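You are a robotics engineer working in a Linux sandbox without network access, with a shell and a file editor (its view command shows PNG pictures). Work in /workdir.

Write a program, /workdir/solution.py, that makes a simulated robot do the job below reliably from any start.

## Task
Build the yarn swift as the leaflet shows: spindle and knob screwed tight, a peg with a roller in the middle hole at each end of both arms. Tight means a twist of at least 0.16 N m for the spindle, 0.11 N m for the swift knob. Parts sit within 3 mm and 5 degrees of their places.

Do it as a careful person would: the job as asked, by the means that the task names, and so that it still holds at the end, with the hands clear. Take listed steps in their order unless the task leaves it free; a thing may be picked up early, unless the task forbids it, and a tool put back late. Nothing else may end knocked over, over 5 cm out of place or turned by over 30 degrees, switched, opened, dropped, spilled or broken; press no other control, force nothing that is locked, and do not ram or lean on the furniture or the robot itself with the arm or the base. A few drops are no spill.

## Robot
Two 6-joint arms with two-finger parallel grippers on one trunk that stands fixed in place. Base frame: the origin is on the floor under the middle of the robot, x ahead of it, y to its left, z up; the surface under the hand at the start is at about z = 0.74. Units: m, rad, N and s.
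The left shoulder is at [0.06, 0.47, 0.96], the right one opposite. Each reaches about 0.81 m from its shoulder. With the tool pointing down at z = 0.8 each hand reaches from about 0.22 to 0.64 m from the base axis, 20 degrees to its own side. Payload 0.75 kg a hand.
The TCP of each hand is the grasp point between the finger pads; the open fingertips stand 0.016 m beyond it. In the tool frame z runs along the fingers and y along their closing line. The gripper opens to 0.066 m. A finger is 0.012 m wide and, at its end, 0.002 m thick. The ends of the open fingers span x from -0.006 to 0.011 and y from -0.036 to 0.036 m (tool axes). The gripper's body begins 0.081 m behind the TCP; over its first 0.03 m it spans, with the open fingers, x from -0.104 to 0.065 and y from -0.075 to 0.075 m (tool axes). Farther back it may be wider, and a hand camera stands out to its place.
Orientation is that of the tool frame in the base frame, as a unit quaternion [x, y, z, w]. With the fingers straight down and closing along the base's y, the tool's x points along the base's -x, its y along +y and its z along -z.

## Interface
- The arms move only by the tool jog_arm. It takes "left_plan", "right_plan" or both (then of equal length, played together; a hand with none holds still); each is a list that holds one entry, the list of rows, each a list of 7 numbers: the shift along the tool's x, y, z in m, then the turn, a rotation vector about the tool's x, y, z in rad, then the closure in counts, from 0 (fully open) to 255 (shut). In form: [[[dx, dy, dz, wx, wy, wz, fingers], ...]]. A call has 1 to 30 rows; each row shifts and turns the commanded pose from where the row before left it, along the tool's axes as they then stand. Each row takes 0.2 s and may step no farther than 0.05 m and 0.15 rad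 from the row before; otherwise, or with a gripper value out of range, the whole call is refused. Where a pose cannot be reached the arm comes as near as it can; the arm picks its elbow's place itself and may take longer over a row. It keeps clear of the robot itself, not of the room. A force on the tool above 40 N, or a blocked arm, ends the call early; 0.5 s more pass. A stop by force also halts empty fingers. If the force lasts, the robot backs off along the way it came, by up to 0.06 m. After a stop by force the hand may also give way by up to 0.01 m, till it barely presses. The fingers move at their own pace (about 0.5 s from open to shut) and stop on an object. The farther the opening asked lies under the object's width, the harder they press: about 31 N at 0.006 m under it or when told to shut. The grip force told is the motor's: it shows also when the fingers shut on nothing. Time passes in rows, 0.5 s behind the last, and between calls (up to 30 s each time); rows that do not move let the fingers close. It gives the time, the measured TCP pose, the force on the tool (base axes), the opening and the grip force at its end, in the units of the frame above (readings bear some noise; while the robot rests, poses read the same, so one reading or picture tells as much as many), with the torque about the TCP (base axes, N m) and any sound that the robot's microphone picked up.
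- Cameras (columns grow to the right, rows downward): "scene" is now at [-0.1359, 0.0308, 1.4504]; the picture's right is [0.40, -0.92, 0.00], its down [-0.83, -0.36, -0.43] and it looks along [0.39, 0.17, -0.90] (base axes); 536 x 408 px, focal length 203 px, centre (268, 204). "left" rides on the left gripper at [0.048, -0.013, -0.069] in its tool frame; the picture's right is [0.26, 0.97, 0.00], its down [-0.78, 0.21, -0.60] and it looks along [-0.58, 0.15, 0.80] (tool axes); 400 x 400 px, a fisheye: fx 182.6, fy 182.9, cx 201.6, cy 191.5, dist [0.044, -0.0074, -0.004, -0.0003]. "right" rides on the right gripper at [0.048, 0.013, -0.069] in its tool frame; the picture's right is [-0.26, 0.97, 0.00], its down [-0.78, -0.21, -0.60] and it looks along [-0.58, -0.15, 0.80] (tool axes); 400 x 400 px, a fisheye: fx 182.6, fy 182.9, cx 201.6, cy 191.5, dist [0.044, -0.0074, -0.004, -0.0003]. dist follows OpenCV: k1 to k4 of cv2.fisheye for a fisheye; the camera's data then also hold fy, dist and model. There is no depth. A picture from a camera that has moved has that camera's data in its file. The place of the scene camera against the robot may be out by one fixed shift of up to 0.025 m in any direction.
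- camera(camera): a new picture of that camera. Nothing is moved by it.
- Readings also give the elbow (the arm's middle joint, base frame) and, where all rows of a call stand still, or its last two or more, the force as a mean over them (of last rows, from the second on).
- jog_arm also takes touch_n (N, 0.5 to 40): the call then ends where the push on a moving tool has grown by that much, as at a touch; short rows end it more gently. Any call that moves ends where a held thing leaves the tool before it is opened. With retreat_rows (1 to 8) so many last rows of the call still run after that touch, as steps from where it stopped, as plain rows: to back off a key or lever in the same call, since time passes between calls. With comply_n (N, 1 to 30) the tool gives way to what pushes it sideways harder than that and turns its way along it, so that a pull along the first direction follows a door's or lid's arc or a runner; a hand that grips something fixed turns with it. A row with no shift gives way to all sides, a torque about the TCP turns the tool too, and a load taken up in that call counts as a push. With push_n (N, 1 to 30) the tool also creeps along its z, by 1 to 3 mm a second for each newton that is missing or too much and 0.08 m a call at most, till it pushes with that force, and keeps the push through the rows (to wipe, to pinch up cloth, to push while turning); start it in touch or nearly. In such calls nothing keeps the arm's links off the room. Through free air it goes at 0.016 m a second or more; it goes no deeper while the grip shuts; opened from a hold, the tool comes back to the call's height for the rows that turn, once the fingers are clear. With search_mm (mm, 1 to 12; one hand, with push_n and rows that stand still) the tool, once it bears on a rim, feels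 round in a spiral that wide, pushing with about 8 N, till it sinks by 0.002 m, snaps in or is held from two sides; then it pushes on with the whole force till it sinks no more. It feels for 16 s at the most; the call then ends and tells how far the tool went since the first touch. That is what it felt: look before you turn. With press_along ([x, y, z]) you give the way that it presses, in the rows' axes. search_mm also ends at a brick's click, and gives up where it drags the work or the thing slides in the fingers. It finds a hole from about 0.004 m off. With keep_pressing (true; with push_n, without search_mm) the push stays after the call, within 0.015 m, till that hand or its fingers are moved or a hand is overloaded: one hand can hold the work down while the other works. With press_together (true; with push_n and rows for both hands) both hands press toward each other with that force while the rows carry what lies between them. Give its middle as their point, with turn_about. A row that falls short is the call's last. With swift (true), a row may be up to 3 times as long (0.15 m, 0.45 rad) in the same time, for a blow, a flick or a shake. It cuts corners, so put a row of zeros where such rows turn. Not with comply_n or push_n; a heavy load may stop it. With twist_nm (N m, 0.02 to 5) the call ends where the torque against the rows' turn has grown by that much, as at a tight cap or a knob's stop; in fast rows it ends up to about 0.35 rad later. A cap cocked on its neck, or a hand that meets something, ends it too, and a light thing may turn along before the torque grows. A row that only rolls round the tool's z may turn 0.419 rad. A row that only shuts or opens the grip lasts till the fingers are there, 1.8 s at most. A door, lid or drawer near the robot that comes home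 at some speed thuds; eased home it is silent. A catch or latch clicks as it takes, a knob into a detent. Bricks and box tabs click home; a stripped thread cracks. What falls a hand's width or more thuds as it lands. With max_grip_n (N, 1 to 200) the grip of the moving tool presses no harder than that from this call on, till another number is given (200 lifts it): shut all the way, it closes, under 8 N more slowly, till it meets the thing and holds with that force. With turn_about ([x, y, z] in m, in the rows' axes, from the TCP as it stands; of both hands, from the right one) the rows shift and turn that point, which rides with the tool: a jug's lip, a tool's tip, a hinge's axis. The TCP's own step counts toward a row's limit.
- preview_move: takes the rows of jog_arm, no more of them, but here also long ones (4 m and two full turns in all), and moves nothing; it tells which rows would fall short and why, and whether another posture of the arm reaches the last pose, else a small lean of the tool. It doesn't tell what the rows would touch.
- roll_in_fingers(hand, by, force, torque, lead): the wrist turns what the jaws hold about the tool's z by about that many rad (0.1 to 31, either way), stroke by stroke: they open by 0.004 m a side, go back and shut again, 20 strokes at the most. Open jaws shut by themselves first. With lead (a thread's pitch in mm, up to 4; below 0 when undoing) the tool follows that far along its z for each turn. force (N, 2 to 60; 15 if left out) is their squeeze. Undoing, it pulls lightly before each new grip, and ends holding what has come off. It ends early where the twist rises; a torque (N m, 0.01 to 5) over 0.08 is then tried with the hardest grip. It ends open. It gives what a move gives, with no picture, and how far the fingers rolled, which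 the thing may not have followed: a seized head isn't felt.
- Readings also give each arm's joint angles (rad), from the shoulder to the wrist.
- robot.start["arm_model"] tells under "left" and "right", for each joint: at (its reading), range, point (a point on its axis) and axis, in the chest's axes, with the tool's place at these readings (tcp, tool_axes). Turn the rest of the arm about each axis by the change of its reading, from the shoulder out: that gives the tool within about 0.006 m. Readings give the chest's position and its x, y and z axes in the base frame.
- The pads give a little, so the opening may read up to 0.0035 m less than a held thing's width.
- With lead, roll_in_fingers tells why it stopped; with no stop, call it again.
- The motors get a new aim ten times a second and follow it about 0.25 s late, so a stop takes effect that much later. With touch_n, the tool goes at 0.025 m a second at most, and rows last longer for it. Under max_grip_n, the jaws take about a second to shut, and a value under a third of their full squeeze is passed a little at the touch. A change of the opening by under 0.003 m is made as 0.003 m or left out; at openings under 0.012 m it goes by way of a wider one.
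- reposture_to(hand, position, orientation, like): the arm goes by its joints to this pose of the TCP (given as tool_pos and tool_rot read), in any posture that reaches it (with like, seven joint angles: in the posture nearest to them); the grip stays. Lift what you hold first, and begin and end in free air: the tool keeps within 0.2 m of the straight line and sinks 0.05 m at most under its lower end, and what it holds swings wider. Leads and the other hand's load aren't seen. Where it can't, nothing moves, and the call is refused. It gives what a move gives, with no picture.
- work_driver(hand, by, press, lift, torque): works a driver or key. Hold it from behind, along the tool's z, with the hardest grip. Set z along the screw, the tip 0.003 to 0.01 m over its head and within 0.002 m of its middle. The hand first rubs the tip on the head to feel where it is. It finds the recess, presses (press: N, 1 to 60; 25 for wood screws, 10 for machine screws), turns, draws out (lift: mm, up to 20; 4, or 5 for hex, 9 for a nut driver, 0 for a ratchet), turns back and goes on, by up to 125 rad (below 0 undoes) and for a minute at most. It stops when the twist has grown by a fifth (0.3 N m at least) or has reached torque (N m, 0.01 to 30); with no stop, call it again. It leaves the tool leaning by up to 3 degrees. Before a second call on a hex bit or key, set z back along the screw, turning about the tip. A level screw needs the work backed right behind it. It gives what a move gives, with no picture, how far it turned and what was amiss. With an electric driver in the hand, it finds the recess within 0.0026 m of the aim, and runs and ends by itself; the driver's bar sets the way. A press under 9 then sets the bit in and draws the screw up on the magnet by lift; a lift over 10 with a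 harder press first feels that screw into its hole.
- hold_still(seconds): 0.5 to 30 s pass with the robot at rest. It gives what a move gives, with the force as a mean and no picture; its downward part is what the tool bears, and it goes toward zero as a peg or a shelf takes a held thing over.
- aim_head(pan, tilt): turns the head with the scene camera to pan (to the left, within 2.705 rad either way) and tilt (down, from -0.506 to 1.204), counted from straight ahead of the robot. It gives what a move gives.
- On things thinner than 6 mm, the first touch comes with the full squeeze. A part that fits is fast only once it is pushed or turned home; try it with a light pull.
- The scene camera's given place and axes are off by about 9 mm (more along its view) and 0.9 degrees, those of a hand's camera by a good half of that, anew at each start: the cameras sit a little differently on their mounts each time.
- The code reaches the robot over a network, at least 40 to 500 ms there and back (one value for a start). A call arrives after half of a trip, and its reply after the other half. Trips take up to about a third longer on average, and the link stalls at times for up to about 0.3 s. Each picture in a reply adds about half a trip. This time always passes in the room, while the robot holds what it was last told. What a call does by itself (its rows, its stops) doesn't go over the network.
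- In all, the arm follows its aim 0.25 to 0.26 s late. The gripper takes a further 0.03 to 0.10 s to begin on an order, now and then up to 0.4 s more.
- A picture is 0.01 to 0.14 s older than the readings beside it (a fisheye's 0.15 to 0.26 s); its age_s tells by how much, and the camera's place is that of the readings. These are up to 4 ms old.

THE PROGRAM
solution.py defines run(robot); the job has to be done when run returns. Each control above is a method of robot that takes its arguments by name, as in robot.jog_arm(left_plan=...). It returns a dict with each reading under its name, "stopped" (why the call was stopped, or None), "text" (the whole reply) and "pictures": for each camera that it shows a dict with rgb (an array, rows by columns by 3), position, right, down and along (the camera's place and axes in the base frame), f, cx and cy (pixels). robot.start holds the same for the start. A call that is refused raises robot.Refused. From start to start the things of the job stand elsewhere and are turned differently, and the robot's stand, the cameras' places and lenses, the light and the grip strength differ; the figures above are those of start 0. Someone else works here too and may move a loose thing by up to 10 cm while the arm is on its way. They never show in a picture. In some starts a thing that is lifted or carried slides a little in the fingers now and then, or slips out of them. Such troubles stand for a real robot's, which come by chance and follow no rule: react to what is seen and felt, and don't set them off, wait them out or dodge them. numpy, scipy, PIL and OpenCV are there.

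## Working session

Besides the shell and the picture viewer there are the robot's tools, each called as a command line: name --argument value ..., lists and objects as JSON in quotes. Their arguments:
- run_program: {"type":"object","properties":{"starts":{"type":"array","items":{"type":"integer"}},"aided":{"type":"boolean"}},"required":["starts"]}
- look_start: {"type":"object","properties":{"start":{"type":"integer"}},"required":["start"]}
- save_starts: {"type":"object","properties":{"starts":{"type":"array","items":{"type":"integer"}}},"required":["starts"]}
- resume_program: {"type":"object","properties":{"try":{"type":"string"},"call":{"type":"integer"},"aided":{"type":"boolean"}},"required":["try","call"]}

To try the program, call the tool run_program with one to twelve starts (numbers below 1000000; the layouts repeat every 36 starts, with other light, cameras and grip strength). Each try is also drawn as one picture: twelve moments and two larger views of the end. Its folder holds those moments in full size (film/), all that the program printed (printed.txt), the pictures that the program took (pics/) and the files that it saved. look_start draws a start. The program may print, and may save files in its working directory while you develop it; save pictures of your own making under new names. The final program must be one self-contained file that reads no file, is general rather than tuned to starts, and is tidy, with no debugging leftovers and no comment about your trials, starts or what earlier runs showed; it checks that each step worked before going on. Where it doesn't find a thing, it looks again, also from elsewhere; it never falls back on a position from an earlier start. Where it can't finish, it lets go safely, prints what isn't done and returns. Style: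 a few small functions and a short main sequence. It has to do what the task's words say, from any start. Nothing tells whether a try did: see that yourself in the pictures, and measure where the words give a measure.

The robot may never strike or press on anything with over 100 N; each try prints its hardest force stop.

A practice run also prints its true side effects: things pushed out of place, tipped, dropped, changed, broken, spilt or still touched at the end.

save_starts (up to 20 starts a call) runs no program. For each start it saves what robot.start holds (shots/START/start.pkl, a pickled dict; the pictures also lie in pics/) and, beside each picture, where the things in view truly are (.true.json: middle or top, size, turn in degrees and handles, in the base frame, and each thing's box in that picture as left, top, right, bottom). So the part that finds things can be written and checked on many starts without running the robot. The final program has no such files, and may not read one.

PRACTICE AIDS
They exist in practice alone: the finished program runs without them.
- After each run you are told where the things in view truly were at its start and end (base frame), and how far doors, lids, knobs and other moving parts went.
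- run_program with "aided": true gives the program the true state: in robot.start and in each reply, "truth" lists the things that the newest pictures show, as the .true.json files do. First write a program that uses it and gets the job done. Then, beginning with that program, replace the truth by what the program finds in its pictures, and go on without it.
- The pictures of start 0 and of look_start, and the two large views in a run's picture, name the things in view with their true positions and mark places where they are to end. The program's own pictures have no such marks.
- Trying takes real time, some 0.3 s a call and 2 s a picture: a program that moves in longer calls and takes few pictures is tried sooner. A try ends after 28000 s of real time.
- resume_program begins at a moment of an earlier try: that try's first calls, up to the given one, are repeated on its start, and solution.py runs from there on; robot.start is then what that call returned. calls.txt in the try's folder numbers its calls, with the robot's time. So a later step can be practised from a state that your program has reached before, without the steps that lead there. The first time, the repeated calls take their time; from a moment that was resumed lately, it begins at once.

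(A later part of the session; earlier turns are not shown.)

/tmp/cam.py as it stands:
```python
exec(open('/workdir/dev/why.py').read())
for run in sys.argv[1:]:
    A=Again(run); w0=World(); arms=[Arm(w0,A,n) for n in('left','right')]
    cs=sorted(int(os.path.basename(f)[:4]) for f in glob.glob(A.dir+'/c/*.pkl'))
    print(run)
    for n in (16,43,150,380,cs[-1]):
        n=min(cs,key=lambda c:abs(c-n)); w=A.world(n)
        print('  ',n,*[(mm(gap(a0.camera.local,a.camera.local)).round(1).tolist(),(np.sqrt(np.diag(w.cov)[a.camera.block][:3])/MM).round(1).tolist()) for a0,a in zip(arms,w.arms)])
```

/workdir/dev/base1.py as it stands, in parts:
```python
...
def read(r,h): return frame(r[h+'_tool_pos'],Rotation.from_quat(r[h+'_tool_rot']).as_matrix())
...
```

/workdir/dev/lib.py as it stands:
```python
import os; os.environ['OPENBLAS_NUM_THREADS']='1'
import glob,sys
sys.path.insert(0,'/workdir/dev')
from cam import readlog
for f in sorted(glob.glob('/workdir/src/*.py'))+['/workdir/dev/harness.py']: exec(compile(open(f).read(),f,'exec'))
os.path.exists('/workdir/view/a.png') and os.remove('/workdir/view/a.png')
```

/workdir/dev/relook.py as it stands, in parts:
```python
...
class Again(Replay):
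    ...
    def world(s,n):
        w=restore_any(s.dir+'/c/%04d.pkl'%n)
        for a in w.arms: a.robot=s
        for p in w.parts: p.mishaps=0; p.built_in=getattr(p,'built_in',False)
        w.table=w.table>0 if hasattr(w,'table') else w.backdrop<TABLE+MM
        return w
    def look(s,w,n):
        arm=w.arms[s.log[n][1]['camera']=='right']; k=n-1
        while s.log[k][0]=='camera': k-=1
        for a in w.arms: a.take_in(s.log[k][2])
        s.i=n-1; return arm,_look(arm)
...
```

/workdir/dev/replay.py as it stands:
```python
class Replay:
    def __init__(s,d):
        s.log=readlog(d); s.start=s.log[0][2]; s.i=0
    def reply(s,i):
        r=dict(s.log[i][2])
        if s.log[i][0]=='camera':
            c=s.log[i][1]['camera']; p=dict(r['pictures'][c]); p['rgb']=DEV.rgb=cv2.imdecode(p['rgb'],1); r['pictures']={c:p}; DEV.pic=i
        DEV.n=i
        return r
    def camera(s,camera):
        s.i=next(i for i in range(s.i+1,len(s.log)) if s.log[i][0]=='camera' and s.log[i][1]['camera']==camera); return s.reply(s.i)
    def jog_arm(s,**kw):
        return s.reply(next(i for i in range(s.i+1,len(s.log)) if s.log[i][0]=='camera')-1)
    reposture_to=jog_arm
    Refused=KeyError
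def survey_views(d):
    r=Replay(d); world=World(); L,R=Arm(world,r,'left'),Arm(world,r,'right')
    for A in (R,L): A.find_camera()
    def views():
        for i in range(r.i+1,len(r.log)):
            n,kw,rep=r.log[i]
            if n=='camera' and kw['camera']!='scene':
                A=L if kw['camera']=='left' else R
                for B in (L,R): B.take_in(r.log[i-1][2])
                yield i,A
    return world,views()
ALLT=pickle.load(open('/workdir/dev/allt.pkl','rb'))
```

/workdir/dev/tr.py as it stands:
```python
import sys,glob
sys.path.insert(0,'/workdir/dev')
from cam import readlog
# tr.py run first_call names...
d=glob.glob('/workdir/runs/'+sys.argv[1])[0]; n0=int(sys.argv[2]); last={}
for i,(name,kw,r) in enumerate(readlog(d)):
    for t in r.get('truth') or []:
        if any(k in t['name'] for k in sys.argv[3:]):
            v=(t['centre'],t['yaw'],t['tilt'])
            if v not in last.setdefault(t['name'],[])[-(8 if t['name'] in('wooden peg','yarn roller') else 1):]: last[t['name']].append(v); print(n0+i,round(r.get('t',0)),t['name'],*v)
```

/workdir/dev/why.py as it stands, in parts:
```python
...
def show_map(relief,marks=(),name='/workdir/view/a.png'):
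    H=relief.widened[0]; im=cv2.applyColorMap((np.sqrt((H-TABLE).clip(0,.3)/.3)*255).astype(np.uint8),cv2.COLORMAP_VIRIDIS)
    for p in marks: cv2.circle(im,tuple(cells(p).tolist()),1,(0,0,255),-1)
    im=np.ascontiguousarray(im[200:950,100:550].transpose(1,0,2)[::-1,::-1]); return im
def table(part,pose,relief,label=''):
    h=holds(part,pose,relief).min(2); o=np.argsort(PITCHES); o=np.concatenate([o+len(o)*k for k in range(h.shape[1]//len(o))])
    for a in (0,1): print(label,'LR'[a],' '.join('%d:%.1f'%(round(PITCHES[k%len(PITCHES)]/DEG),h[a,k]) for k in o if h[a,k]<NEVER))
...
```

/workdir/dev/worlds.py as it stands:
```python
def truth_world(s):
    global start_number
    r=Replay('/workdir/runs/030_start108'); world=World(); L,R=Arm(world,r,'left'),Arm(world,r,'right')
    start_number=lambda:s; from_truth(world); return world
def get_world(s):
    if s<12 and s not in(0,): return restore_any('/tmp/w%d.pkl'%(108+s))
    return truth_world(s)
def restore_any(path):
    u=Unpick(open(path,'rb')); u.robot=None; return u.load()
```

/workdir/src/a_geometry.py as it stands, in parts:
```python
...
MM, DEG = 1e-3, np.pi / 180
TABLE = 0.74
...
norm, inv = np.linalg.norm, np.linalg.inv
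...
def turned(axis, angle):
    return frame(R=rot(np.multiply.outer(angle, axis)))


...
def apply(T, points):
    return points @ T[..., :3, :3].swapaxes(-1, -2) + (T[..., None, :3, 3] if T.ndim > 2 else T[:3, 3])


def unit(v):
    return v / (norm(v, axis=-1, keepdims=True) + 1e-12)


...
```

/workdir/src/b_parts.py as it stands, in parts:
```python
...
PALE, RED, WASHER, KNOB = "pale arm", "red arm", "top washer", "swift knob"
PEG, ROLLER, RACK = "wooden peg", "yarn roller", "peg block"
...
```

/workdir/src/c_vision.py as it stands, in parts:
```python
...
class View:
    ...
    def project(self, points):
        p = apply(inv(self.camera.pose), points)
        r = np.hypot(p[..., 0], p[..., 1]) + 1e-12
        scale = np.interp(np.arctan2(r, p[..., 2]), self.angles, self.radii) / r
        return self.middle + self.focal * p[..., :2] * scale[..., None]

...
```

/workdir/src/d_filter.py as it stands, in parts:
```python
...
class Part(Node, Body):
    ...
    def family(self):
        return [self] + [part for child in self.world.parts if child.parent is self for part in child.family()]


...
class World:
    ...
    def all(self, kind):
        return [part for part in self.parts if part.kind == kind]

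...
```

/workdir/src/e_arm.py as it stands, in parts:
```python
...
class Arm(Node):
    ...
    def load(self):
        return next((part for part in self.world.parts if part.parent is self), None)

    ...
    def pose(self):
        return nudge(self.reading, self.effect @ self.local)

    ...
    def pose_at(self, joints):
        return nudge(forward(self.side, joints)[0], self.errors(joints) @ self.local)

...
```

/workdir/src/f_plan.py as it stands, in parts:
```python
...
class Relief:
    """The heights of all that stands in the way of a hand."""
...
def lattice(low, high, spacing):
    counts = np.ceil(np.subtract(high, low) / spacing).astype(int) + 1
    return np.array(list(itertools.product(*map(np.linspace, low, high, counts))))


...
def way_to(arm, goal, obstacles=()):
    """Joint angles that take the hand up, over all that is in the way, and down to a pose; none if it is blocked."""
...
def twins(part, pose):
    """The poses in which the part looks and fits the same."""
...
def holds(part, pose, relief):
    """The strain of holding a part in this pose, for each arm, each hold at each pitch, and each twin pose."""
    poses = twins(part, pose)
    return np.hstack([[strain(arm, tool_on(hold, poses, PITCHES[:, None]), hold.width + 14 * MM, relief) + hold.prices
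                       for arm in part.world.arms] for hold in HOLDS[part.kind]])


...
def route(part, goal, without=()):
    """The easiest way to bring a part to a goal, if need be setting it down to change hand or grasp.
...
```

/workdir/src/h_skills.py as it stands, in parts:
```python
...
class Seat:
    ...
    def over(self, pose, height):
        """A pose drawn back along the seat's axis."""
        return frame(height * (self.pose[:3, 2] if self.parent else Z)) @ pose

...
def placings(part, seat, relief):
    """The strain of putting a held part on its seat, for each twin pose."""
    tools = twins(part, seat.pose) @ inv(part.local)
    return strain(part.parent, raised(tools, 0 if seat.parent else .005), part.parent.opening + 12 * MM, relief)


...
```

View /workdir/view/m83268.png

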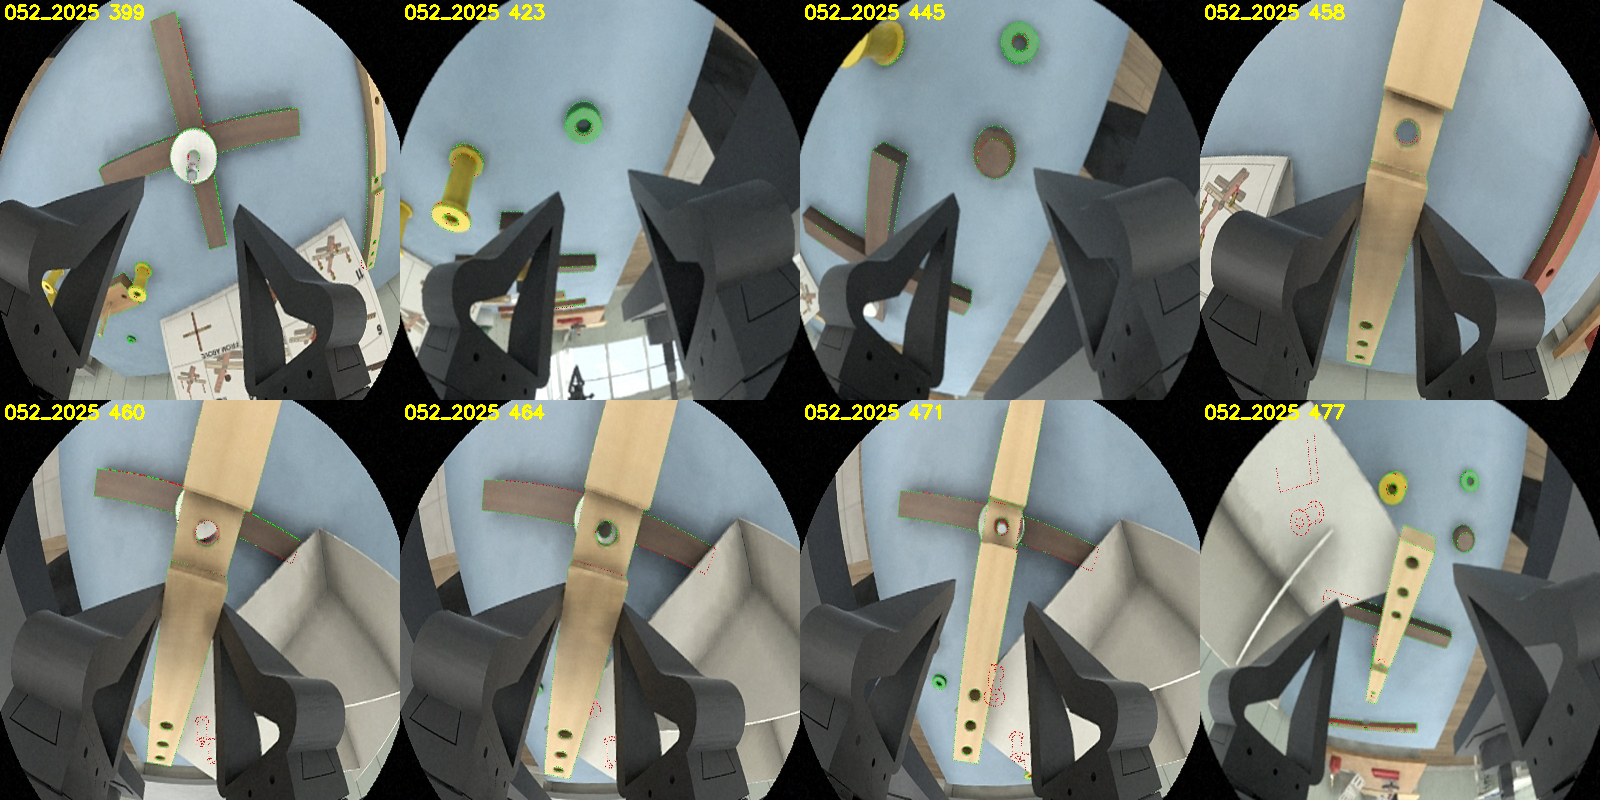

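```bash
cd /workdir && cat dev/why.py; cat src/e_arm.py | sed -n 1,150p; grep -i leaflet runs/052_start2025/printed.txt | head; ls runs/052_start2025/film | head -20
```

```text
exec(open('/workdir/dev/relook.py').read())
def show_map(relief,marks=(),name='/workdir/view/a.png'):
    H=relief.widened[0]; im=cv2.applyColorMap((np.sqrt((H-TABLE).clip(0,.3)/.3)*255).astype(np.uint8),cv2.COLORMAP_VIRIDIS)
    for p in marks: cv2.circle(im,tuple(cells(p).tolist()),1,(0,0,255),-1)
    im=np.ascontiguousarray(im[200:950,100:550].transpose(1,0,2)[::-1,::-1]); return im
def table(part,pose,relief,label=''):
    h=holds(part,pose,relief).min(2); o=np.argsort(PITCHES); o=np.concatenate([o+len(o)*k for k in range(h.shape[1]//len(o))])
    for a in (0,1): print(label,'LR'[a],' '.join('%d:%.1f'%(round(PITCHES[k%len(PITCHES)]/DEG),h[a,k]) for k in o if h[a,k]<NEVER))
def resee(run,n,kind,scale=0,k=0):
    A=Again(run); w=A.world(n-1); arm=w.arms[A.log[n][1]['camera']=='right']; A.i=n-1; part=w.all(kind)[k]
    r=sees(arm,part,scale); print(run,n,r,[(p.kind[:6],round(p.shown),round(float(p.found),2)) for p in w.known() if p.shown>8]); return w,part
# ---------------------------------------------------------------- the arms

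LOWEST = np.array([-3.0, -1.78, .36, -1.9, .12, -2.95])
HIGHEST = np.array([3.0, 1.20, 2.75, 1.9, 2.15, 2.95])
LAG = np.array([4.5, 0, 7, 3, 3, 5]) * 1e-3  # rad by which friction keeps each joint short of its aim
LIFT_LAG = np.array([0, .024, 0, 0, 0, 0])  # and so much more for each metre of reach
RUN_UP = np.array([24, 40, 30, 24, 26, 32]) * 1e-3  # rad that bring each joint to a steady slide
STIFFNESS = np.array([170, 200, 220, 30, 80, 30])  # N m / rad
WOBBLE = spread(1.2, 1.2, .8, .25, .25, .6)  # the part of the tool's error that changes from pose to pose
WIDE, EMPTY = .066, .004


def shoulder(side):
    return np.array([.06, .47 * side, .96])


def forward(side, joints):
    """The tool's pose, and its step for a turn of each joint."""
    links = ((0, 0, 0), (.0595, 0, .3), (0, 0, .3), (0, 0, 0), (0, 0, 0), (0, 0, .1998))
    T, axes, pivots = frame(shoulder(side)), [], []
    for angle, axis, link in zip(np.moveaxis(joints, -1, 0), (-side * Z, Y, Y, -side * Z, Y, -side * Z), links):
        T = T @ turned(axis, angle)
        axes.append(T[..., :3, :3] @ axis)
        pivots.append(T[..., :3, 3])
        T = T @ frame(link)
    return T, np.moveaxis(np.concatenate([np.cross(axes, T[..., :3, 3] - np.array(pivots)), axes], -1), 0, -1)


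def backward(side, T, elbow=0.):
    """The joint angles for a pose of the tool, drawn in as far as it takes to keep the elbow bent by so much."""
    x, y, z = np.moveaxis(T[..., :3, 3] - .1998 * T[..., :3, 2] - shoulder(side), -1, 0)
    upper, crook = np.hypot(.0595, .3), np.arctan2(.0595, .3)
    bend = np.arccos(np.clip((x * x + y * y + z * z - upper ** 2 - .09) / (.6 * upper), -1, 1)).clip(elbow - crook)
    swing = np.arctan2(y, x)
    lean = np.arctan2(np.hypot(x, y), z) - np.arctan2(.3 * np.sin(bend), upper + .3 * np.cos(bend))
    M = np.moveaxis(turned(Y, -lean - bend) @ turned(Z, -swing) @ T, (-2, -1), (0, 1))
    return np.stack([-side * swing, lean - crook, bend + crook, -side * np.arctan2(M[1, 2], M[0, 2]),
                     np.arccos(np.clip(M[2, 2], -1, 1)), -side * np.arctan2(M[2, 1], -M[2, 0])], -1)


def leeway(joints):
    """How far the nearest joint is from its limit."""
    return np.minimum(joints - LOWEST, HIGHEST - joints).min(-1)


class Arm(Node):
    """One arm with its camera. Its pose is the true one: the reading plus the estimated errors.

    These are the wobble (6), the joints' offsets (6) and sag (3), and the shoulder's shift (3).
    """

    def __init__(self, world, robot, name):
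        super().__init__(world, None, np.zeros(18), np.r_[WOBBLE, .02, .015, .015, .05, .03, .03, [.02] * 3, [.005] * 3])
        self.robot, self.name, self.side = robot, name, 1 if name == "left" else -1
        self.take_in(robot.start)
        self.aim, self.closure, self.push, self.looked_at = self.reading, 0, 0, self.joints
        self.aim_known, self.sag, self.lead = False, np.array([0, -.007, -.011, 0, 0, 0]), np.zeros(6)
        picture = robot.start["pictures"][name]
        axes = Rotation.from_matrix(np.array([picture[key] for key in ("right", "down", "along")]).T).as_matrix()
        mount = inv(self.reading) @ frame(picture["position"], axes)
        self.camera = Node(world, self, mount, spread(4, 4, 5, .3, .3, .3))
        self.table_colour = np.array([130., 148, 162])
        world.arms.append(self)

    def errors(self, joints):
        steps = forward(self.side, joints)[1]
        same = np.broadcast_to(np.eye(6), steps.shape)
        return np.concatenate([same, steps, (steps * steps[..., 2:3, :])[..., [1, 2, 4]], same[..., :3]], -1)

    @property
    def load(self):
        return next((part for part in self.world.parts if part.parent is self), None)

    @property
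    def other(self):
        return next(arm for arm in self.world.arms if arm is not self)

    @property
    def pose(self):
        return nudge(self.reading, self.effect @ self.local)

    def corrected(self, local, step):
        return local + step

    def lever(self):
        lever = np.zeros((6, len(self.world.cov)))
        lever[:, self.block] = about(self.pose[:3, 3]) @ self.effect
        return lever

    def pose_at(self, joints):
        return nudge(forward(self.side, joints)[0], self.errors(joints) @ self.local)

    def joints_for(self, pose, elbow=0.):
        """The joint readings at which the tool truly has this pose, whether or not the joints go so far."""
        joints = backward(self.side, pose, elbow)
        for _ in range(2):
            joints = backward(self.side, nudge(pose, -self.errors(joints) @ self.local), elbow)
        return joints

    def take_in(self, reply):
        turn = Rotation.from_quat(reply[self.name + "_tool_rot"]).as_matrix()
        self.reading = frame(reply[self.name + "_tool_pos"], turn)
        self.joints = backward(self.side, self.reading)
        self.effect = self.errors(self.joints)
        self.opening = reply[self.name + "_grip_width"]
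        self.force, self.twist = np.array(reply[self.name + "_contact_force"]), reply[self.name + "_ft_torque"][2]
        return reply

    def send(self, aims):
        """Commands these poses, a row each, and keeps track of where the robot is aiming."""
        for first in range(0, len(aims), 30):
            poses = [self.aim, *aims[first:first + 30]]
            rows = [[*gap(np.eye(4), inv(a) @ b).tolist(), self.closure] for a, b in zip(poses, poses[1:])]
            reply = self.take_in(self.robot.jog_arm(**{self.name + "_plan": [rows]}))
            self.aim = poses[-1]
            if reply["stopped"] or "out of reach" in reply["text"] or norm(gap(self.aim, self.reading)[:3]) > .07:
                self.aim, self.aim_known = self.reading, False
                raise Trouble(reply["stopped"] or "the hand fell short of its aim")
            if self.load and self.opening < EMPTY:
                raise Trouble(f"the {self.load.kind} has slipped out")

    def regain_aim(self):
        """Tells the robot, in free air, to aim just where it is thought to."""
        if not self.aim_known:
            joints = self.joints.clip(LOWEST + .15, HIGHEST - .1)
            pose = forward(self.side, joints)[0]
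            try:
                self.take_in(self.robot.reposture_to(
                    hand=self.name, position=pose[:3, 3].tolist(), like=np.insert(joints, 2, 0).tolist(),
                    orientation=Rotation.from_matrix(pose[:3, :3]).as_quat().tolist()))
            except self.robot.Refused as refusal:
                raise Trouble(refusal) from None
            self.aim, self.aim_known = pose, True

    def run(self, way, push=0., trust=0.):
        """Goes through these joint angles, aiming off by what sag, friction and a downward push will take.

        Trust is the share of the remaining miss that is put down to sag.
        """
        aims, levers = [self.aim], -forward(self.side, way)[1][:, 2]
        for row, (last, joints, lever) in enumerate(zip([self.joints, *way], way, levers), 1):
            bent = lever * np.interp(row, (0, 3 if push else 1), (self.push, push)) / STIFFNESS
            self.lead = np.clip(self.lead + 2 * (joints - last), -LAG - 2 * LIFT_LAG * lever, LAG)
            self.lead[1] *= push <= 0
            aim = np.clip(joints + self.sag + self.lead + bent, LOWEST, HIGHEST)
            aims += list(between(aims[-1], forward(self.side, aim)[0], .048))
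        self.push = push
        self.send(aims[1:])
        self.sag += trust * np.clip(way[-1] - self.joints, -.02, .02)

00_0s.png
01_48s.png
02_93s.png
03_149s.png
04_212s.png
05_291s.png
06_399s.png
07_538s.png
08_703s.png
09_870s.png
10_1023s.png
11_1160s.png
```

```bash
cd /workdir && cat dev/relook.py | head -50; cat > /tmp/t.py <<'E'
exec(open('/workdir/dev/why.py').read())
A=Again('052_start2025'); w=A.world(457); arm=w.arms[0]; part=arm.load; seat=part.seat
cost=placings(part,seat,Relief(w,but=part.family())); twin=seat.beside@inv(seat.pose)@twins(part,seat.pose)[cost.argmin()]
goal=seat.over(seat.pose@twin@inv(part.local),seat.entry+.035)
way=way_to(arm,goal); P=arm.pose_at(way)
pts=apply(P@part.local,lattice(part.low,part.high,.03))
print(np.round(P[:,:3,3],3)[::3], pts[...,2].min(1).round(3)[::3])
im=show_map(Relief(w,but=[part]),np.vstack(pts)); f=cv2.imread('runs/052_start2025/film/08_703s.png'); g=cv2.imread('runs/052_start2025/film/09_870s.png'); print(f.shape)
f=cv2.resize(f,(750,int(750*f.shape[0]/f.shape[1])));g=cv2.resize(g,f.shape[1::-1])
cv2.imwrite('view/l1.png',np.vstack([np.hstack([im,show_map(Relief(w,but=[part]))]),np.hstack([f,g])]))
E
python3 /tmp/t.py
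```

```text
exec(open('/workdir/dev/lib.py').read()); exec(open('/workdir/dev/replay.py').read()); exec(open('/workdir/dev/worlds.py').read())
os.makedirs('/tmp/re',exist_ok=True); os.chdir('/tmp/re')
def say(*a): pass
class Again(Replay):
    def __init__(s,name,first=0):
        s.dir=glob.glob('/workdir/runs/'+name)[0]; Replay.__init__(s,s.dir); s.log=[None]*first+s.log
    def world(s,n):
        w=restore_any(s.dir+'/c/%04d.pkl'%n)
        for a in w.arms: a.robot=s
        for p in w.parts: p.mishaps=0; p.built_in=getattr(p,'built_in',False)
        w.table=w.table>0 if hasattr(w,'table') else w.backdrop<TABLE+MM
        return w
    def look(s,w,n):
        arm=w.arms[s.log[n][1]['camera']=='right']; k=n-1
        while s.log[k][0]=='camera': k-=1
        for a in w.arms: a.take_in(s.log[k][2])
        s.i=n-1; return arm,_look(arm)
    def truth(s,n,name):
        for k in range(n,0,-1):
            t=[t for t in s.log[k][2].get('truth') or [] if t['name']==name]
            if t: return t
def tilt(p): return np.degrees(np.arccos(p.pose[2,2]))
[[0.6 0.4 0.8]
 [0.6 0.4 0.9]
 [0.6 0.4 1. ]
 [0.5 0.4 1. ]
 [0.4 0.3 1. ]
 [0.4 0.2 1. ]
 [0.4 0.2 1. ]
 [0.4 0.1 1. ]
 [0.4 0.1 0.9]] [0.8 0.9 0.9 1.  1.  1.  1.  0.9 0.9][ WARN:0@0.805] global loadsave.cpp:275 findDecoder imread_('runs/052_start2025/film/08_703s.png'): can't open/read file: check file path/integrity
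[ WARN:0@0.805] global loadsave.cpp:275 findDecoder imread_('runs/052_start2025/film/09_870s.png'): can't open/read file: check file path/integrity
Traceback (most recent call last):
  File "/tmp/t.py", line 8, in <module>
    im=show_map(Relief(w,but=[part]),np.vstack(pts)); f=cv2.imread('runs/052_start2025/film/08_703s.png'); g=cv2.imread('runs/052_start2025/film/09_870s.png'); print(f.shape)
                                                                                                                                                                      ^^^^^^^
AttributeError: 'NoneType' object has no attribute 'shape'
```

View /workdir/view/l1.png

```text
The path /workdir/view/l1.png does not exist. Please provide a valid path.
```

```bash
cd /workdir && sed -i "s#'runs/#'/workdir/runs/#g; s#'view/#'/workdir/view/#g; s#^print(np.round.*#print((P[:,:3,3]*1000).round().astype(int).tolist(), (pts[...,2].min(1)*1000).round())#" /tmp/t.py && python3 /tmp/t.py
```

```text
[[597, 437, 816], [597, 437, 839], [597, 437, 863], [597, 437, 886], [597, 437, 910], [597, 437, 933], [597, 437, 957], [597, 437, 980], [566, 392, 987], [531, 355, 991], [497, 326, 991], [464, 302, 989], [435, 283, 986], [412, 267, 984], [393, 252, 981], [380, 236, 980], [372, 220, 980], [370, 201, 980], [372, 181, 981], [378, 159, 981], [388, 135, 980], [388, 135, 961], [388, 135, 941], [388, 135, 922], [388, 135, 902]] [793. 816. 840. 863. 886. 910. 933. 957. 964. 968. 968. 966. 963. 961. 959. 958. 957. 958. 959. 959. 959. 939. 920. 900. 881.]
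(400, 640, 3)
```

View /workdir/view/l1.png

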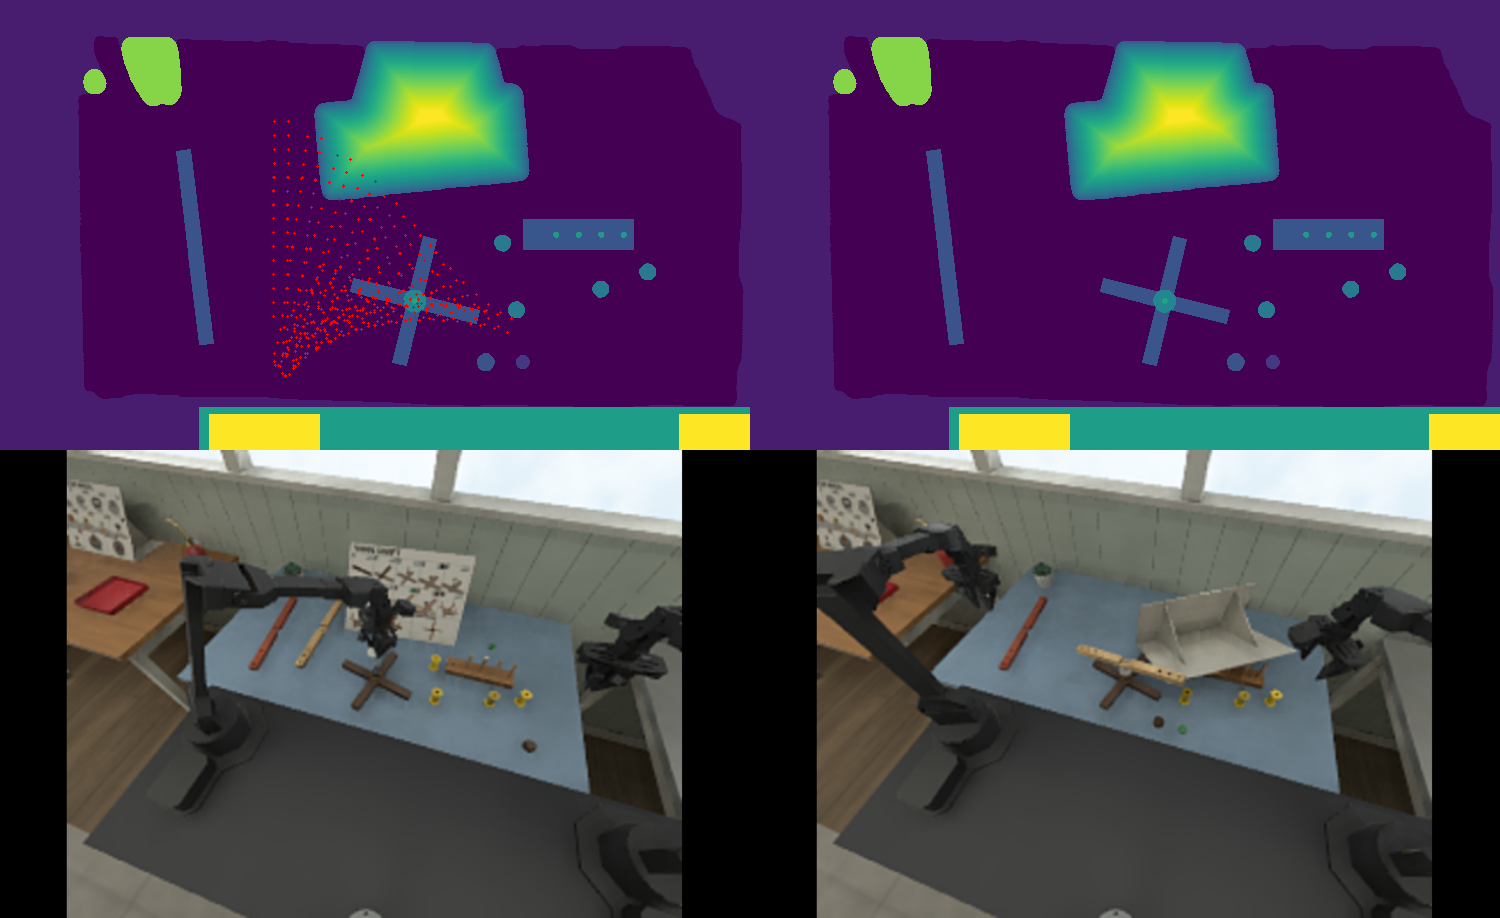

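```bash
cd /workdir && ls shots | tr '\n' ' '; python3 - <<'E'
import glob,json
for s in range(36):
    fs=glob.glob('shots/%d/pics/*scene*.true.json'%s)
    if not fs: continue
    T=json.load(open(fs[0]))
    T=T if isinstance(T,list) else T.get('things',T)
    if s==0: print([t['name'] for t in T])
    for t in T:
        if 'leaf' in t['name']: print(s,{k:v for k,v in t.items() if k not in('name','box')})
E
cat dev/finder.py; sed -n 150,208p src/e_arm.py
```

```text
0 1 10 11 12 13 14 15 16 17 18 19 2 20 21 22 23 24 25 26 27 28 29 3 30 31 32 33 34 35 4 5 6 7 8 9 ['swift base', 'cross foot', 'riser sleeve', 'thrust washer', 'pale arm', 'red arm', 'top washer', 'wooden peg', 'yarn roller', 'wooden peg', 'yarn roller', 'wooden peg', 'yarn roller', 'wooden peg', 'yarn roller', 'spindle']
exec(open('/workdir/dev/relook.py').read())
DEV.save=bool(os.environ.get('S'))
OUT=[]
def say(*a):
    if a[0]=='VOTES' and a[2]==PALE and (not V or V[-1]!=a[1]): V.append(a[1])
    if a[0]=='SPOT': OUT.append((DEV.n,)+a[1:])
short=lambda k: k.split()[0] if k in(PALE,RED,THRUST) else k.split()[-1]
def _seq(s,**kw): s.i+=1; return s.reply(s.i)
Replay.jog_arm=Replay.reposture_to=_seq
def views_of(s):
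    if s<120: return survey_views('/workdir/runs/030_start%d'%s)
    r=Replay(os.path.dirname(sorted(glob.glob('/workdir/runs/*_start%d/log.pkl'%s))[0])); world=World(); L,R=Arm(world,r,'left'),Arm(world,r,'right')
    for A in (L,R):
        ns=[i for i,l in enumerate(r.log[:16]) if l[0]=='camera' and l[1]['camera']==A.name][:3]
        for n in sorted(ns,key=lambda n:r.log[n-1][2][A.name+'_grip_width']):
            A.take_in(r.log[n-1][2]); r.i=n-1; view=_picture(A)
            view.hands=[Fixture(A,knuckles(A.opening)+[box((-60,20),(-99,99),(-70,-42),"finger",step=999)])]; world.fit(view,[Fixture(A,fingers(A.opening))],needed=.25)
        r.i=max(ns)
    def views():
        for i in range(r.i+1,45):
            n,kw,rep=r.log[i]
            if n=='camera' and kw['camera']!='scene':
                for B in (L,R): B.take_in(r.log[i-1][2])
                yield i,(L if kw['camera']=='left' else R)
    return world,views()
for s in map(int,sys.argv[1:]):
    world,views=views_of(s); OUT.clear(); V=[]; t0=time.process_time(); Q=[]
    for i,A in views:
        view=_picture(A); DEV.notes=[]; _follow(world,view)
        spot_missing(view,world,.7); tell_apart(view,world.all(BASE)+world.all(FOOT)); tell_apart(view,world.all(PALE)+world.all(RED)); i<53 and map_table(view,world)
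        if os.environ.get('V'): print(i,A.table_colour.round(),[(len(sightings(view,p,unexplained(view,[o for o in world.known(but=[p]) if not o.missing]),.4)),DEV.scores) for p in world.parts if os.environ['V'] in p.kind])
        sp=world.all(SPINDLE)[0]
        if sp.known and sp.shown>20: Q.append('%.2f'%sp.found)
    E={}
    for p in world.known():
        ts=[p.centre-t['centre'] for t in ALLT[s%36] if t['name']==p.kind]
        if ts and (len(ts)==4 or p.kind not in(PEG,ROLLER)): E[p]=min(ts,key=norm)/MM
    m=np.median(list(E.values()),0); sp=world.all(SPINDLE)[0]
    t=[t for t in ALLT[s%36] if t['name']==SPINDLE]
    ang='%.0f'%np.degrees(np.arccos(np.clip(true_pose(t[0])[:3,2]@sp.pose[:3,2],-1,1))) if t and sp.known else '-'
    false=[(o[0],short(o[1])) for o in OUT if o[-1] and min(norm(p.centre/MM-o[5]) for p in world.parts if p.kind==o[1] or {p.kind,o[1]}=={BASE,FOOT})>35]
    print('==',s,'cpu %.0f'%(time.process_time()-t0),'missing',*[short(p.kind) for p in world.parts if p.missing],'| odd',*[(short(p.kind),e.round()) for p,e in E.items() if norm(e-m)>12],'| false',*false,'| votes',*['%d,%d'%tuple(v) for v in V[:6]],'| spindle',ang,*Q[:7],flush=True)
    if os.environ.get('K'):
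        for o in OUT:
            if os.environ['K'] in o[1]: print('   ',o[0],o[2],'%.0f %.2f'%o[3:5],o[5],o[6],bool(o[7]))
    pickle.dump([o[:-1]+(bool(o[-1]),) for o in OUT],open('/tmp/out%d.pkl'%s,'wb'))
    with open('/tmp/w%d.pkl'%(s),'wb') as f:
        for A in world.arms: A.robot=None
        Pick(f,1).dump(world)

    def line(self, pose, pace=.02, trust=0.):
        """Moves straight to a pose, by at most pace a row."""
        self.run(self.joints_for(between(self.pose, pose, pace)), trust=trust)

    def approach(self, pose, trust):
        """Comes down on a pose in free air, always in the same way, and learns from what is amiss."""
        joints, above = self.joints_for(raised(pose, [0, .005]))
        run_up = RUN_UP * np.where([0, 0, 1, 0, 1, 0], np.sign(above - joints), [1, -1, 0, -1, 0, 1])
        self.run(joints + np.outer([1, 1, .8, .6, .45, .3, .15, 0], run_up), trust=trust)
        say('approach', mm(gap(pose, self.pose)))  #dev

    def grip(self, opening):
        before, self.closure = self.closure, int(np.clip(round(255 * (1 - opening / WIDE)), 0, 255))
        if self.closure != before:
            self.send([self.aim])

    def steady_twist(self):
        return np.mean([self.twist] + [self.robot.hold_still(seconds=.5)[self.name + "_ft_torque"][2] for _ in range(3)])

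    def picture(self):
        """Takes a picture and scales its colours to those of the table."""
        kept = np.exp(-.02 - norm(self.joints - self.looked_at) / .8)
        wobble, cov = slice(self.block.start, self.block.start + 6), self.world.cov
        self.local, self.looked_at = self.local * np.r_[[kept] * 6, [1] * 12], self.joints
        cov[wobble] *= kept
        cov[:, wobble] *= kept
        cov[wobble, wobble] += np.diag((1 - kept ** 2) * WOBBLE ** 2 + spread(0, 0, 0, .1, .1, .4) ** 2)
        hands = [Fixture(arm, fingers(arm.opening) + knuckles(arm.opening) + [PALM] * (arm is not self)) for arm in self.world.arms]
        view = View(self.robot.camera(camera=self.name)["pictures"][self.name], self.camera, hands)
        pixels = np.mgrid[10:400:12, 10:300:12].reshape(2, -1).T
        x, y, _ = view.on_plane(pixels, TABLE).T
        bare = view.inside(pixels) & (.2 < x) & (x < .65) & (-.35 < y) & (y < .85)
        colours = view.sample(pixels[None])[0]
        bare &= cast(view, pixels, [PLATE, *hands, *self.world.known()])[1] < 0
        bare &= resemblance(colours, self.table_colour, .08, 1.5) > .5
        if bare.sum() > 20:
            self.table_colour = np.median(colours[bare], 0)
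        view.image, view.white = view.image / self.table_colour.astype(np.float32), view.white / self.table_colour
        return view

    def find_camera(self):
        """Finds how the camera sits on the hand from the outlines of the fingers; tells if they fit."""
        looks = []
        for opening in (.02, .04, WIDE):
            self.grip(opening)
            view = self.picture()
            view.hands = [Fixture(self, knuckles(self.opening) + [box((-60, 20), (-99, 99), (-70, -42), "finger", step=999)])]
            looks.append((view, Fixture(self, fingers(self.opening))))
        before = self.world.memory()
        for view, tips in looks:
            self.world.fit(view, [tips], needed=.25)
        say('CAMERA', self.name, [round(float(tips.found), 2) for _, tips in looks])  #dev
        fits = np.median([tips.found for _, tips in looks]) > .55
        if not fits:
            self.world.recall(before)
        return fits
```

```bash
cd /workdir && cat > /tmp/t.py <<'E'
exec(open('/workdir/dev/why.py').read())
A=Again('052_start2025')
ims=[]
for n in (21,23,27,29,31,33):
    w=A.world(n-1); arm,view=A.look(w,n)
    im=cv2.resize(A.log[n][2]['pictures'][arm.name]['rgb'][...,::-1],None,fx=1.25,fy=1.25).copy()
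    # front edge guess
    a=np.array([.600,.348,TABLE]); b=np.array([.640,-.058,TABLE]); nrm=unit(np.cross(Z,b-a))
    for lean,c in ((15,(0,0,255)),(25,(0,255,0))):
        up=.266*(Z+np.tan(lean*DEG)*nrm)
        for p,q in ((a,b),(a,a+up),(b,b+up),(a+up,b+up)):
            for u in view.project(np.linspace(p,q,25)):
                if np.isfinite(u).all(): cv2.circle(im,tuple((u*1.25).round().astype(int).tolist()),1,c,-1)
    ims.append(im)
cv2.imwrite('/workdir/view/l2.png',np.vstack([np.hstack(ims[:3]),np.hstack(ims[3:])]))
E
python3 /tmp/t.py
```

```text
Traceback (most recent call last):
  File "/tmp/t.py", line 12, in <module>
    for u in view.project(np.linspace(p,q,25)):
             ^^^^^^^^^^^^
AttributeError: 'list' object has no attribute 'project'
```

View /workdir/view/l2.png

```text
The path /workdir/view/l2.png does not exist. Please provide a valid path.
```

```bash
cd /workdir && sed -i "s#arm,view=A.look(w,n)#arm,_=A.look(w,n); A.i=n-1; view=_picture(arm)#" /tmp/t.py && python3 /tmp/t.py
```

```text
Traceback (most recent call last):
  File "/tmp/t.py", line 15, in <module>
    cv2.imwrite('/workdir/view/l2.png',np.vstack([np.hstack(ims[:3]),np.hstack(ims[3:])]))
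                                                  ~~~~~~~~~^^^^^^^^^
ValueError: all the input array dimensions except for the concatenation axis must match exactly, but along dimension 0, the array at index 0 has size 280048 and the array at index 1 has size 289505
```

View /workdir/view/l2.png

```text
The path /workdir/view/l2.png does not exist. Please provide a valid path.
```

```bash
cd /workdir && sed -i "s#A.log\[n\]\[2\]\['pictures'\]\[arm.name\]\['rgb'\]#(view.image*arm.table_colour).clip(0,255).astype(np.uint8)#" /tmp/t.py && python3 /tmp/t.py
```

```text
(no output)
```

View /workdir/view/l2.png

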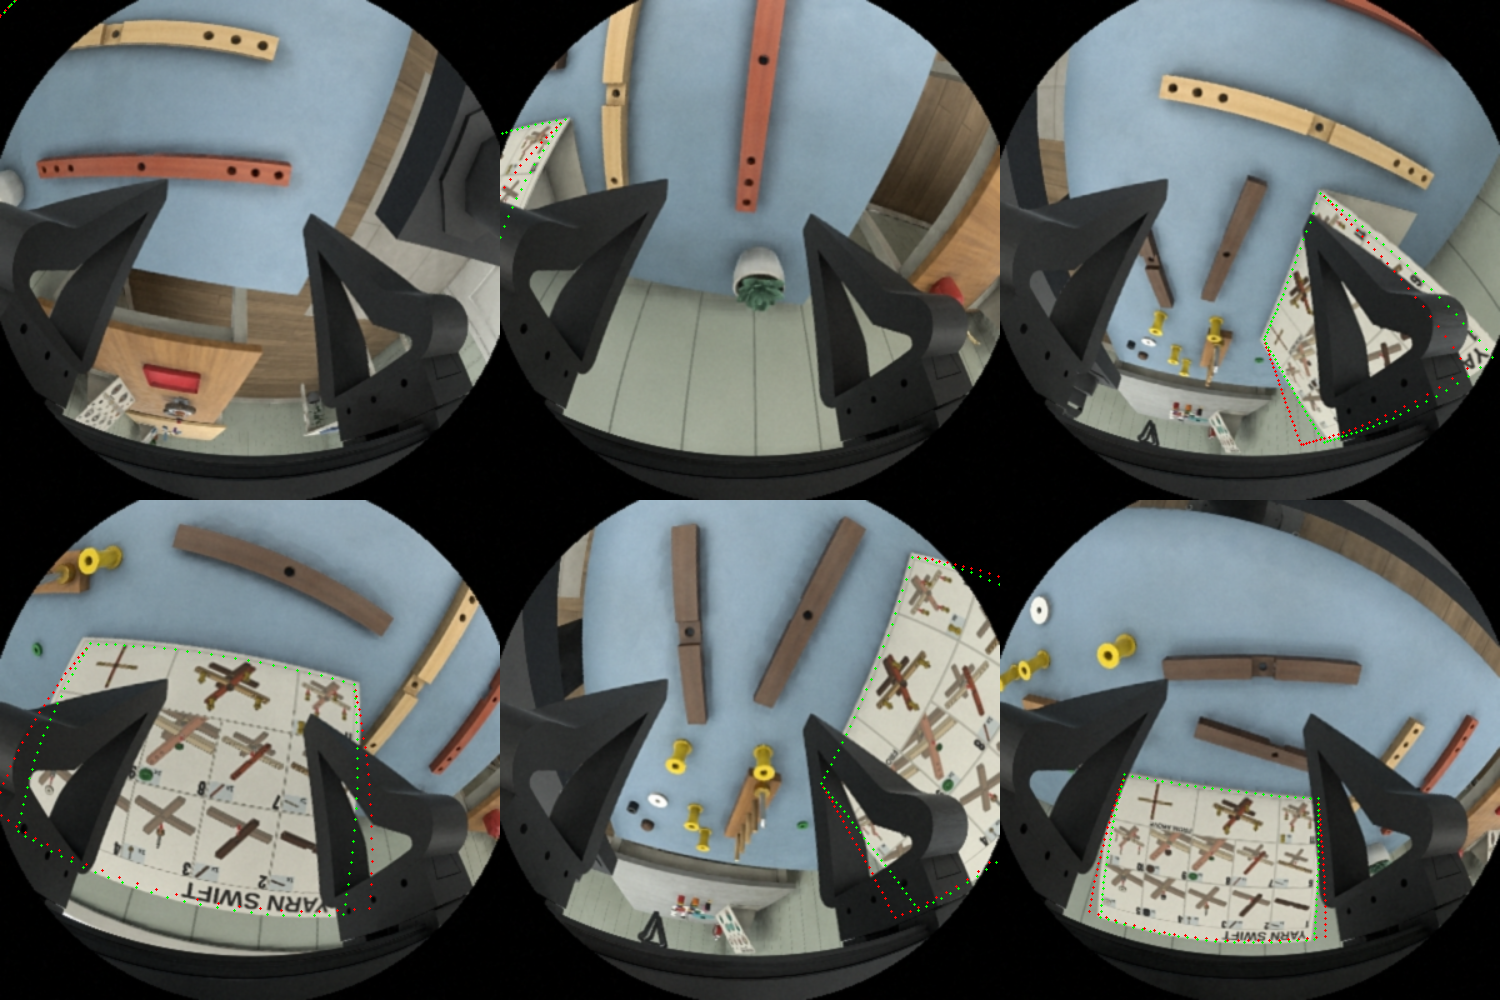

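```bash
cd /workdir && ls /tmp/w*.pkl | wc -l; grep -n "ASIDE\|MISSING\|MAKE WAY\|TROUBLE\|route yarn\|STEP" runs/052_start2022/log.txt | sed 's/  */ /g' | awk -F: '{print $2}' | uniq -f2 | cut -c1-140 | tail -32; python3 dev/tr.py 052_start2022 0 "yarn roller" | awk '$1<700' | cut -c1-100 | head -20
```

```text
27
[0 0] STEP survey real 0
[44 117] MISSING ['spindle', 'yarn roller']
[52 135] MISSING ['spindle']
[67 176] MISSING ['red arm', 'spindle']
[69 182] MISSING ['spindle']
[83 218] STEP lay_cross real 255
[83 218] ASIDE thrust washer 1001.28 15 0.0
[107 259] ASIDE spindle 2000.0 48 4.606
[131 305] MISSING ['cross foot']
[186 400] STEP fit_spindle real 400
[367 721] STEP stack_arms real 686
[429 820] ASIDE top washer 14.856 15 1.01
[452 859] ASIDE swift knob 5.567 15 1.631
[474 898] MISSING ['yarn roller']
[575 1073] STEP fit_knob real 1061
[837 1520] STEP fit_pegs real 1866
[1086 2064] STEP fit_rollers real 2757
[1086 2064] route yarn roller 0.483 stop 0 left pitch -20.0 width 32.0
[1139 2153] route yarn roller 0.468 stop 0 left pitch -20.0 width 32.0
[1196 2255] route yarn roller 0.521 stop 0 left pitch -10.0 width 32.0
[1246 2346] route yarn roller 1000.231 stop 0 left pitch -20.0 width 32.0
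0 0 yarn roller [0.227, 0.001, 0.765] -3.0 0
0 0 yarn roller [0.35, 0.012, 0.765] -100.0 0
0 0 yarn roller [0.318, -0.057, 0.765] -51.0 0
0 0 yarn roller [0.238, -0.089, 0.765] -90.0 0
454 866 yarn roller [0.286, 0.073, 0.765] -101.0 0
```

```bash
cd /workdir && H=30 W=150 dev/l 52 2022 470 500 | grep -v "at grasp\|WEAK\|LINE UP"; H=30 W=150 dev/l 52 2022 1240 1300; cat > /tmp/t.py <<'E'
exec(open('/workdir/dev/why.py').read())
A=Again('052_start2022'); n=max(int(f[-8:-4]) for f in glob.glob(A.dir+'/c/*.pkl')); print(n); w=A.world(n)
part=[r for r in w.all(ROLLER) if r.parent is None][0]; R=Relief(w,but=[part]); table(part,part.pose,R,'now'); table(part,part.seat.pose,R,'goal')
pale=w.all(PALE)[0]; L=pale.local.copy(); ims=[show_map(Relief(w))]
for a in (15,30,45,60,75):
    pale.local=L@turned(Z,a*DEG); print(a,route(part,part.seat.pose)[0],holds(part,part.pose,Relief(w,but=[part])).min())
cv2.imwrite('/workdir/view/l3.png',ims[0])
E
python3 /tmp/t.py
```

```text
[474 898] PLACED swift knob [1.6 2. 0. -0. 0. -0.1]
[474 898] CHECKPOINT done swift knob
[474 898] MISSING ['yarn roller']
[478 910] route pale arm 0.062 stop 0 left pitch 0.0 width 28.0
[488 929] GRIP pale arm 27.3
[1246 2346] TURNED -1.794
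[1246 2346] route yarn roller 1000.231 stop 0 left pitch -20.0 width 32.0
[1246 2346] route yarn roller 1000.231 stop 0 left pitch -20.0 width 32.0
[1246 2346] route yarn roller 1000.231 stop 0 left pitch -20.0 width 32.0
[1246 2346] route yarn roller 1000.231 stop 0 left pitch -20.0 width 32.0
[1246 2346] FAILED no hand can get the yarn roller to its place
1245
now L 
now R Traceback (most recent call last):
  File "/tmp/t.py", line 3, in <module>
    part=[r for r in w.all(ROLLER) if r.parent is None][0]; R=Relief(w,but=[part]); table(part,part.pose,R,'now'); table(part,part.seat.pose,R,'goal')
                                                                                                                              ^^^^^^^^^^^^^^
AttributeError: 'NoneType' object has no attribute 'pose'
```

View /workdir/view/l3.png

```text
The path /workdir/view/l3.png does not exist. Please provide a valid path.
```

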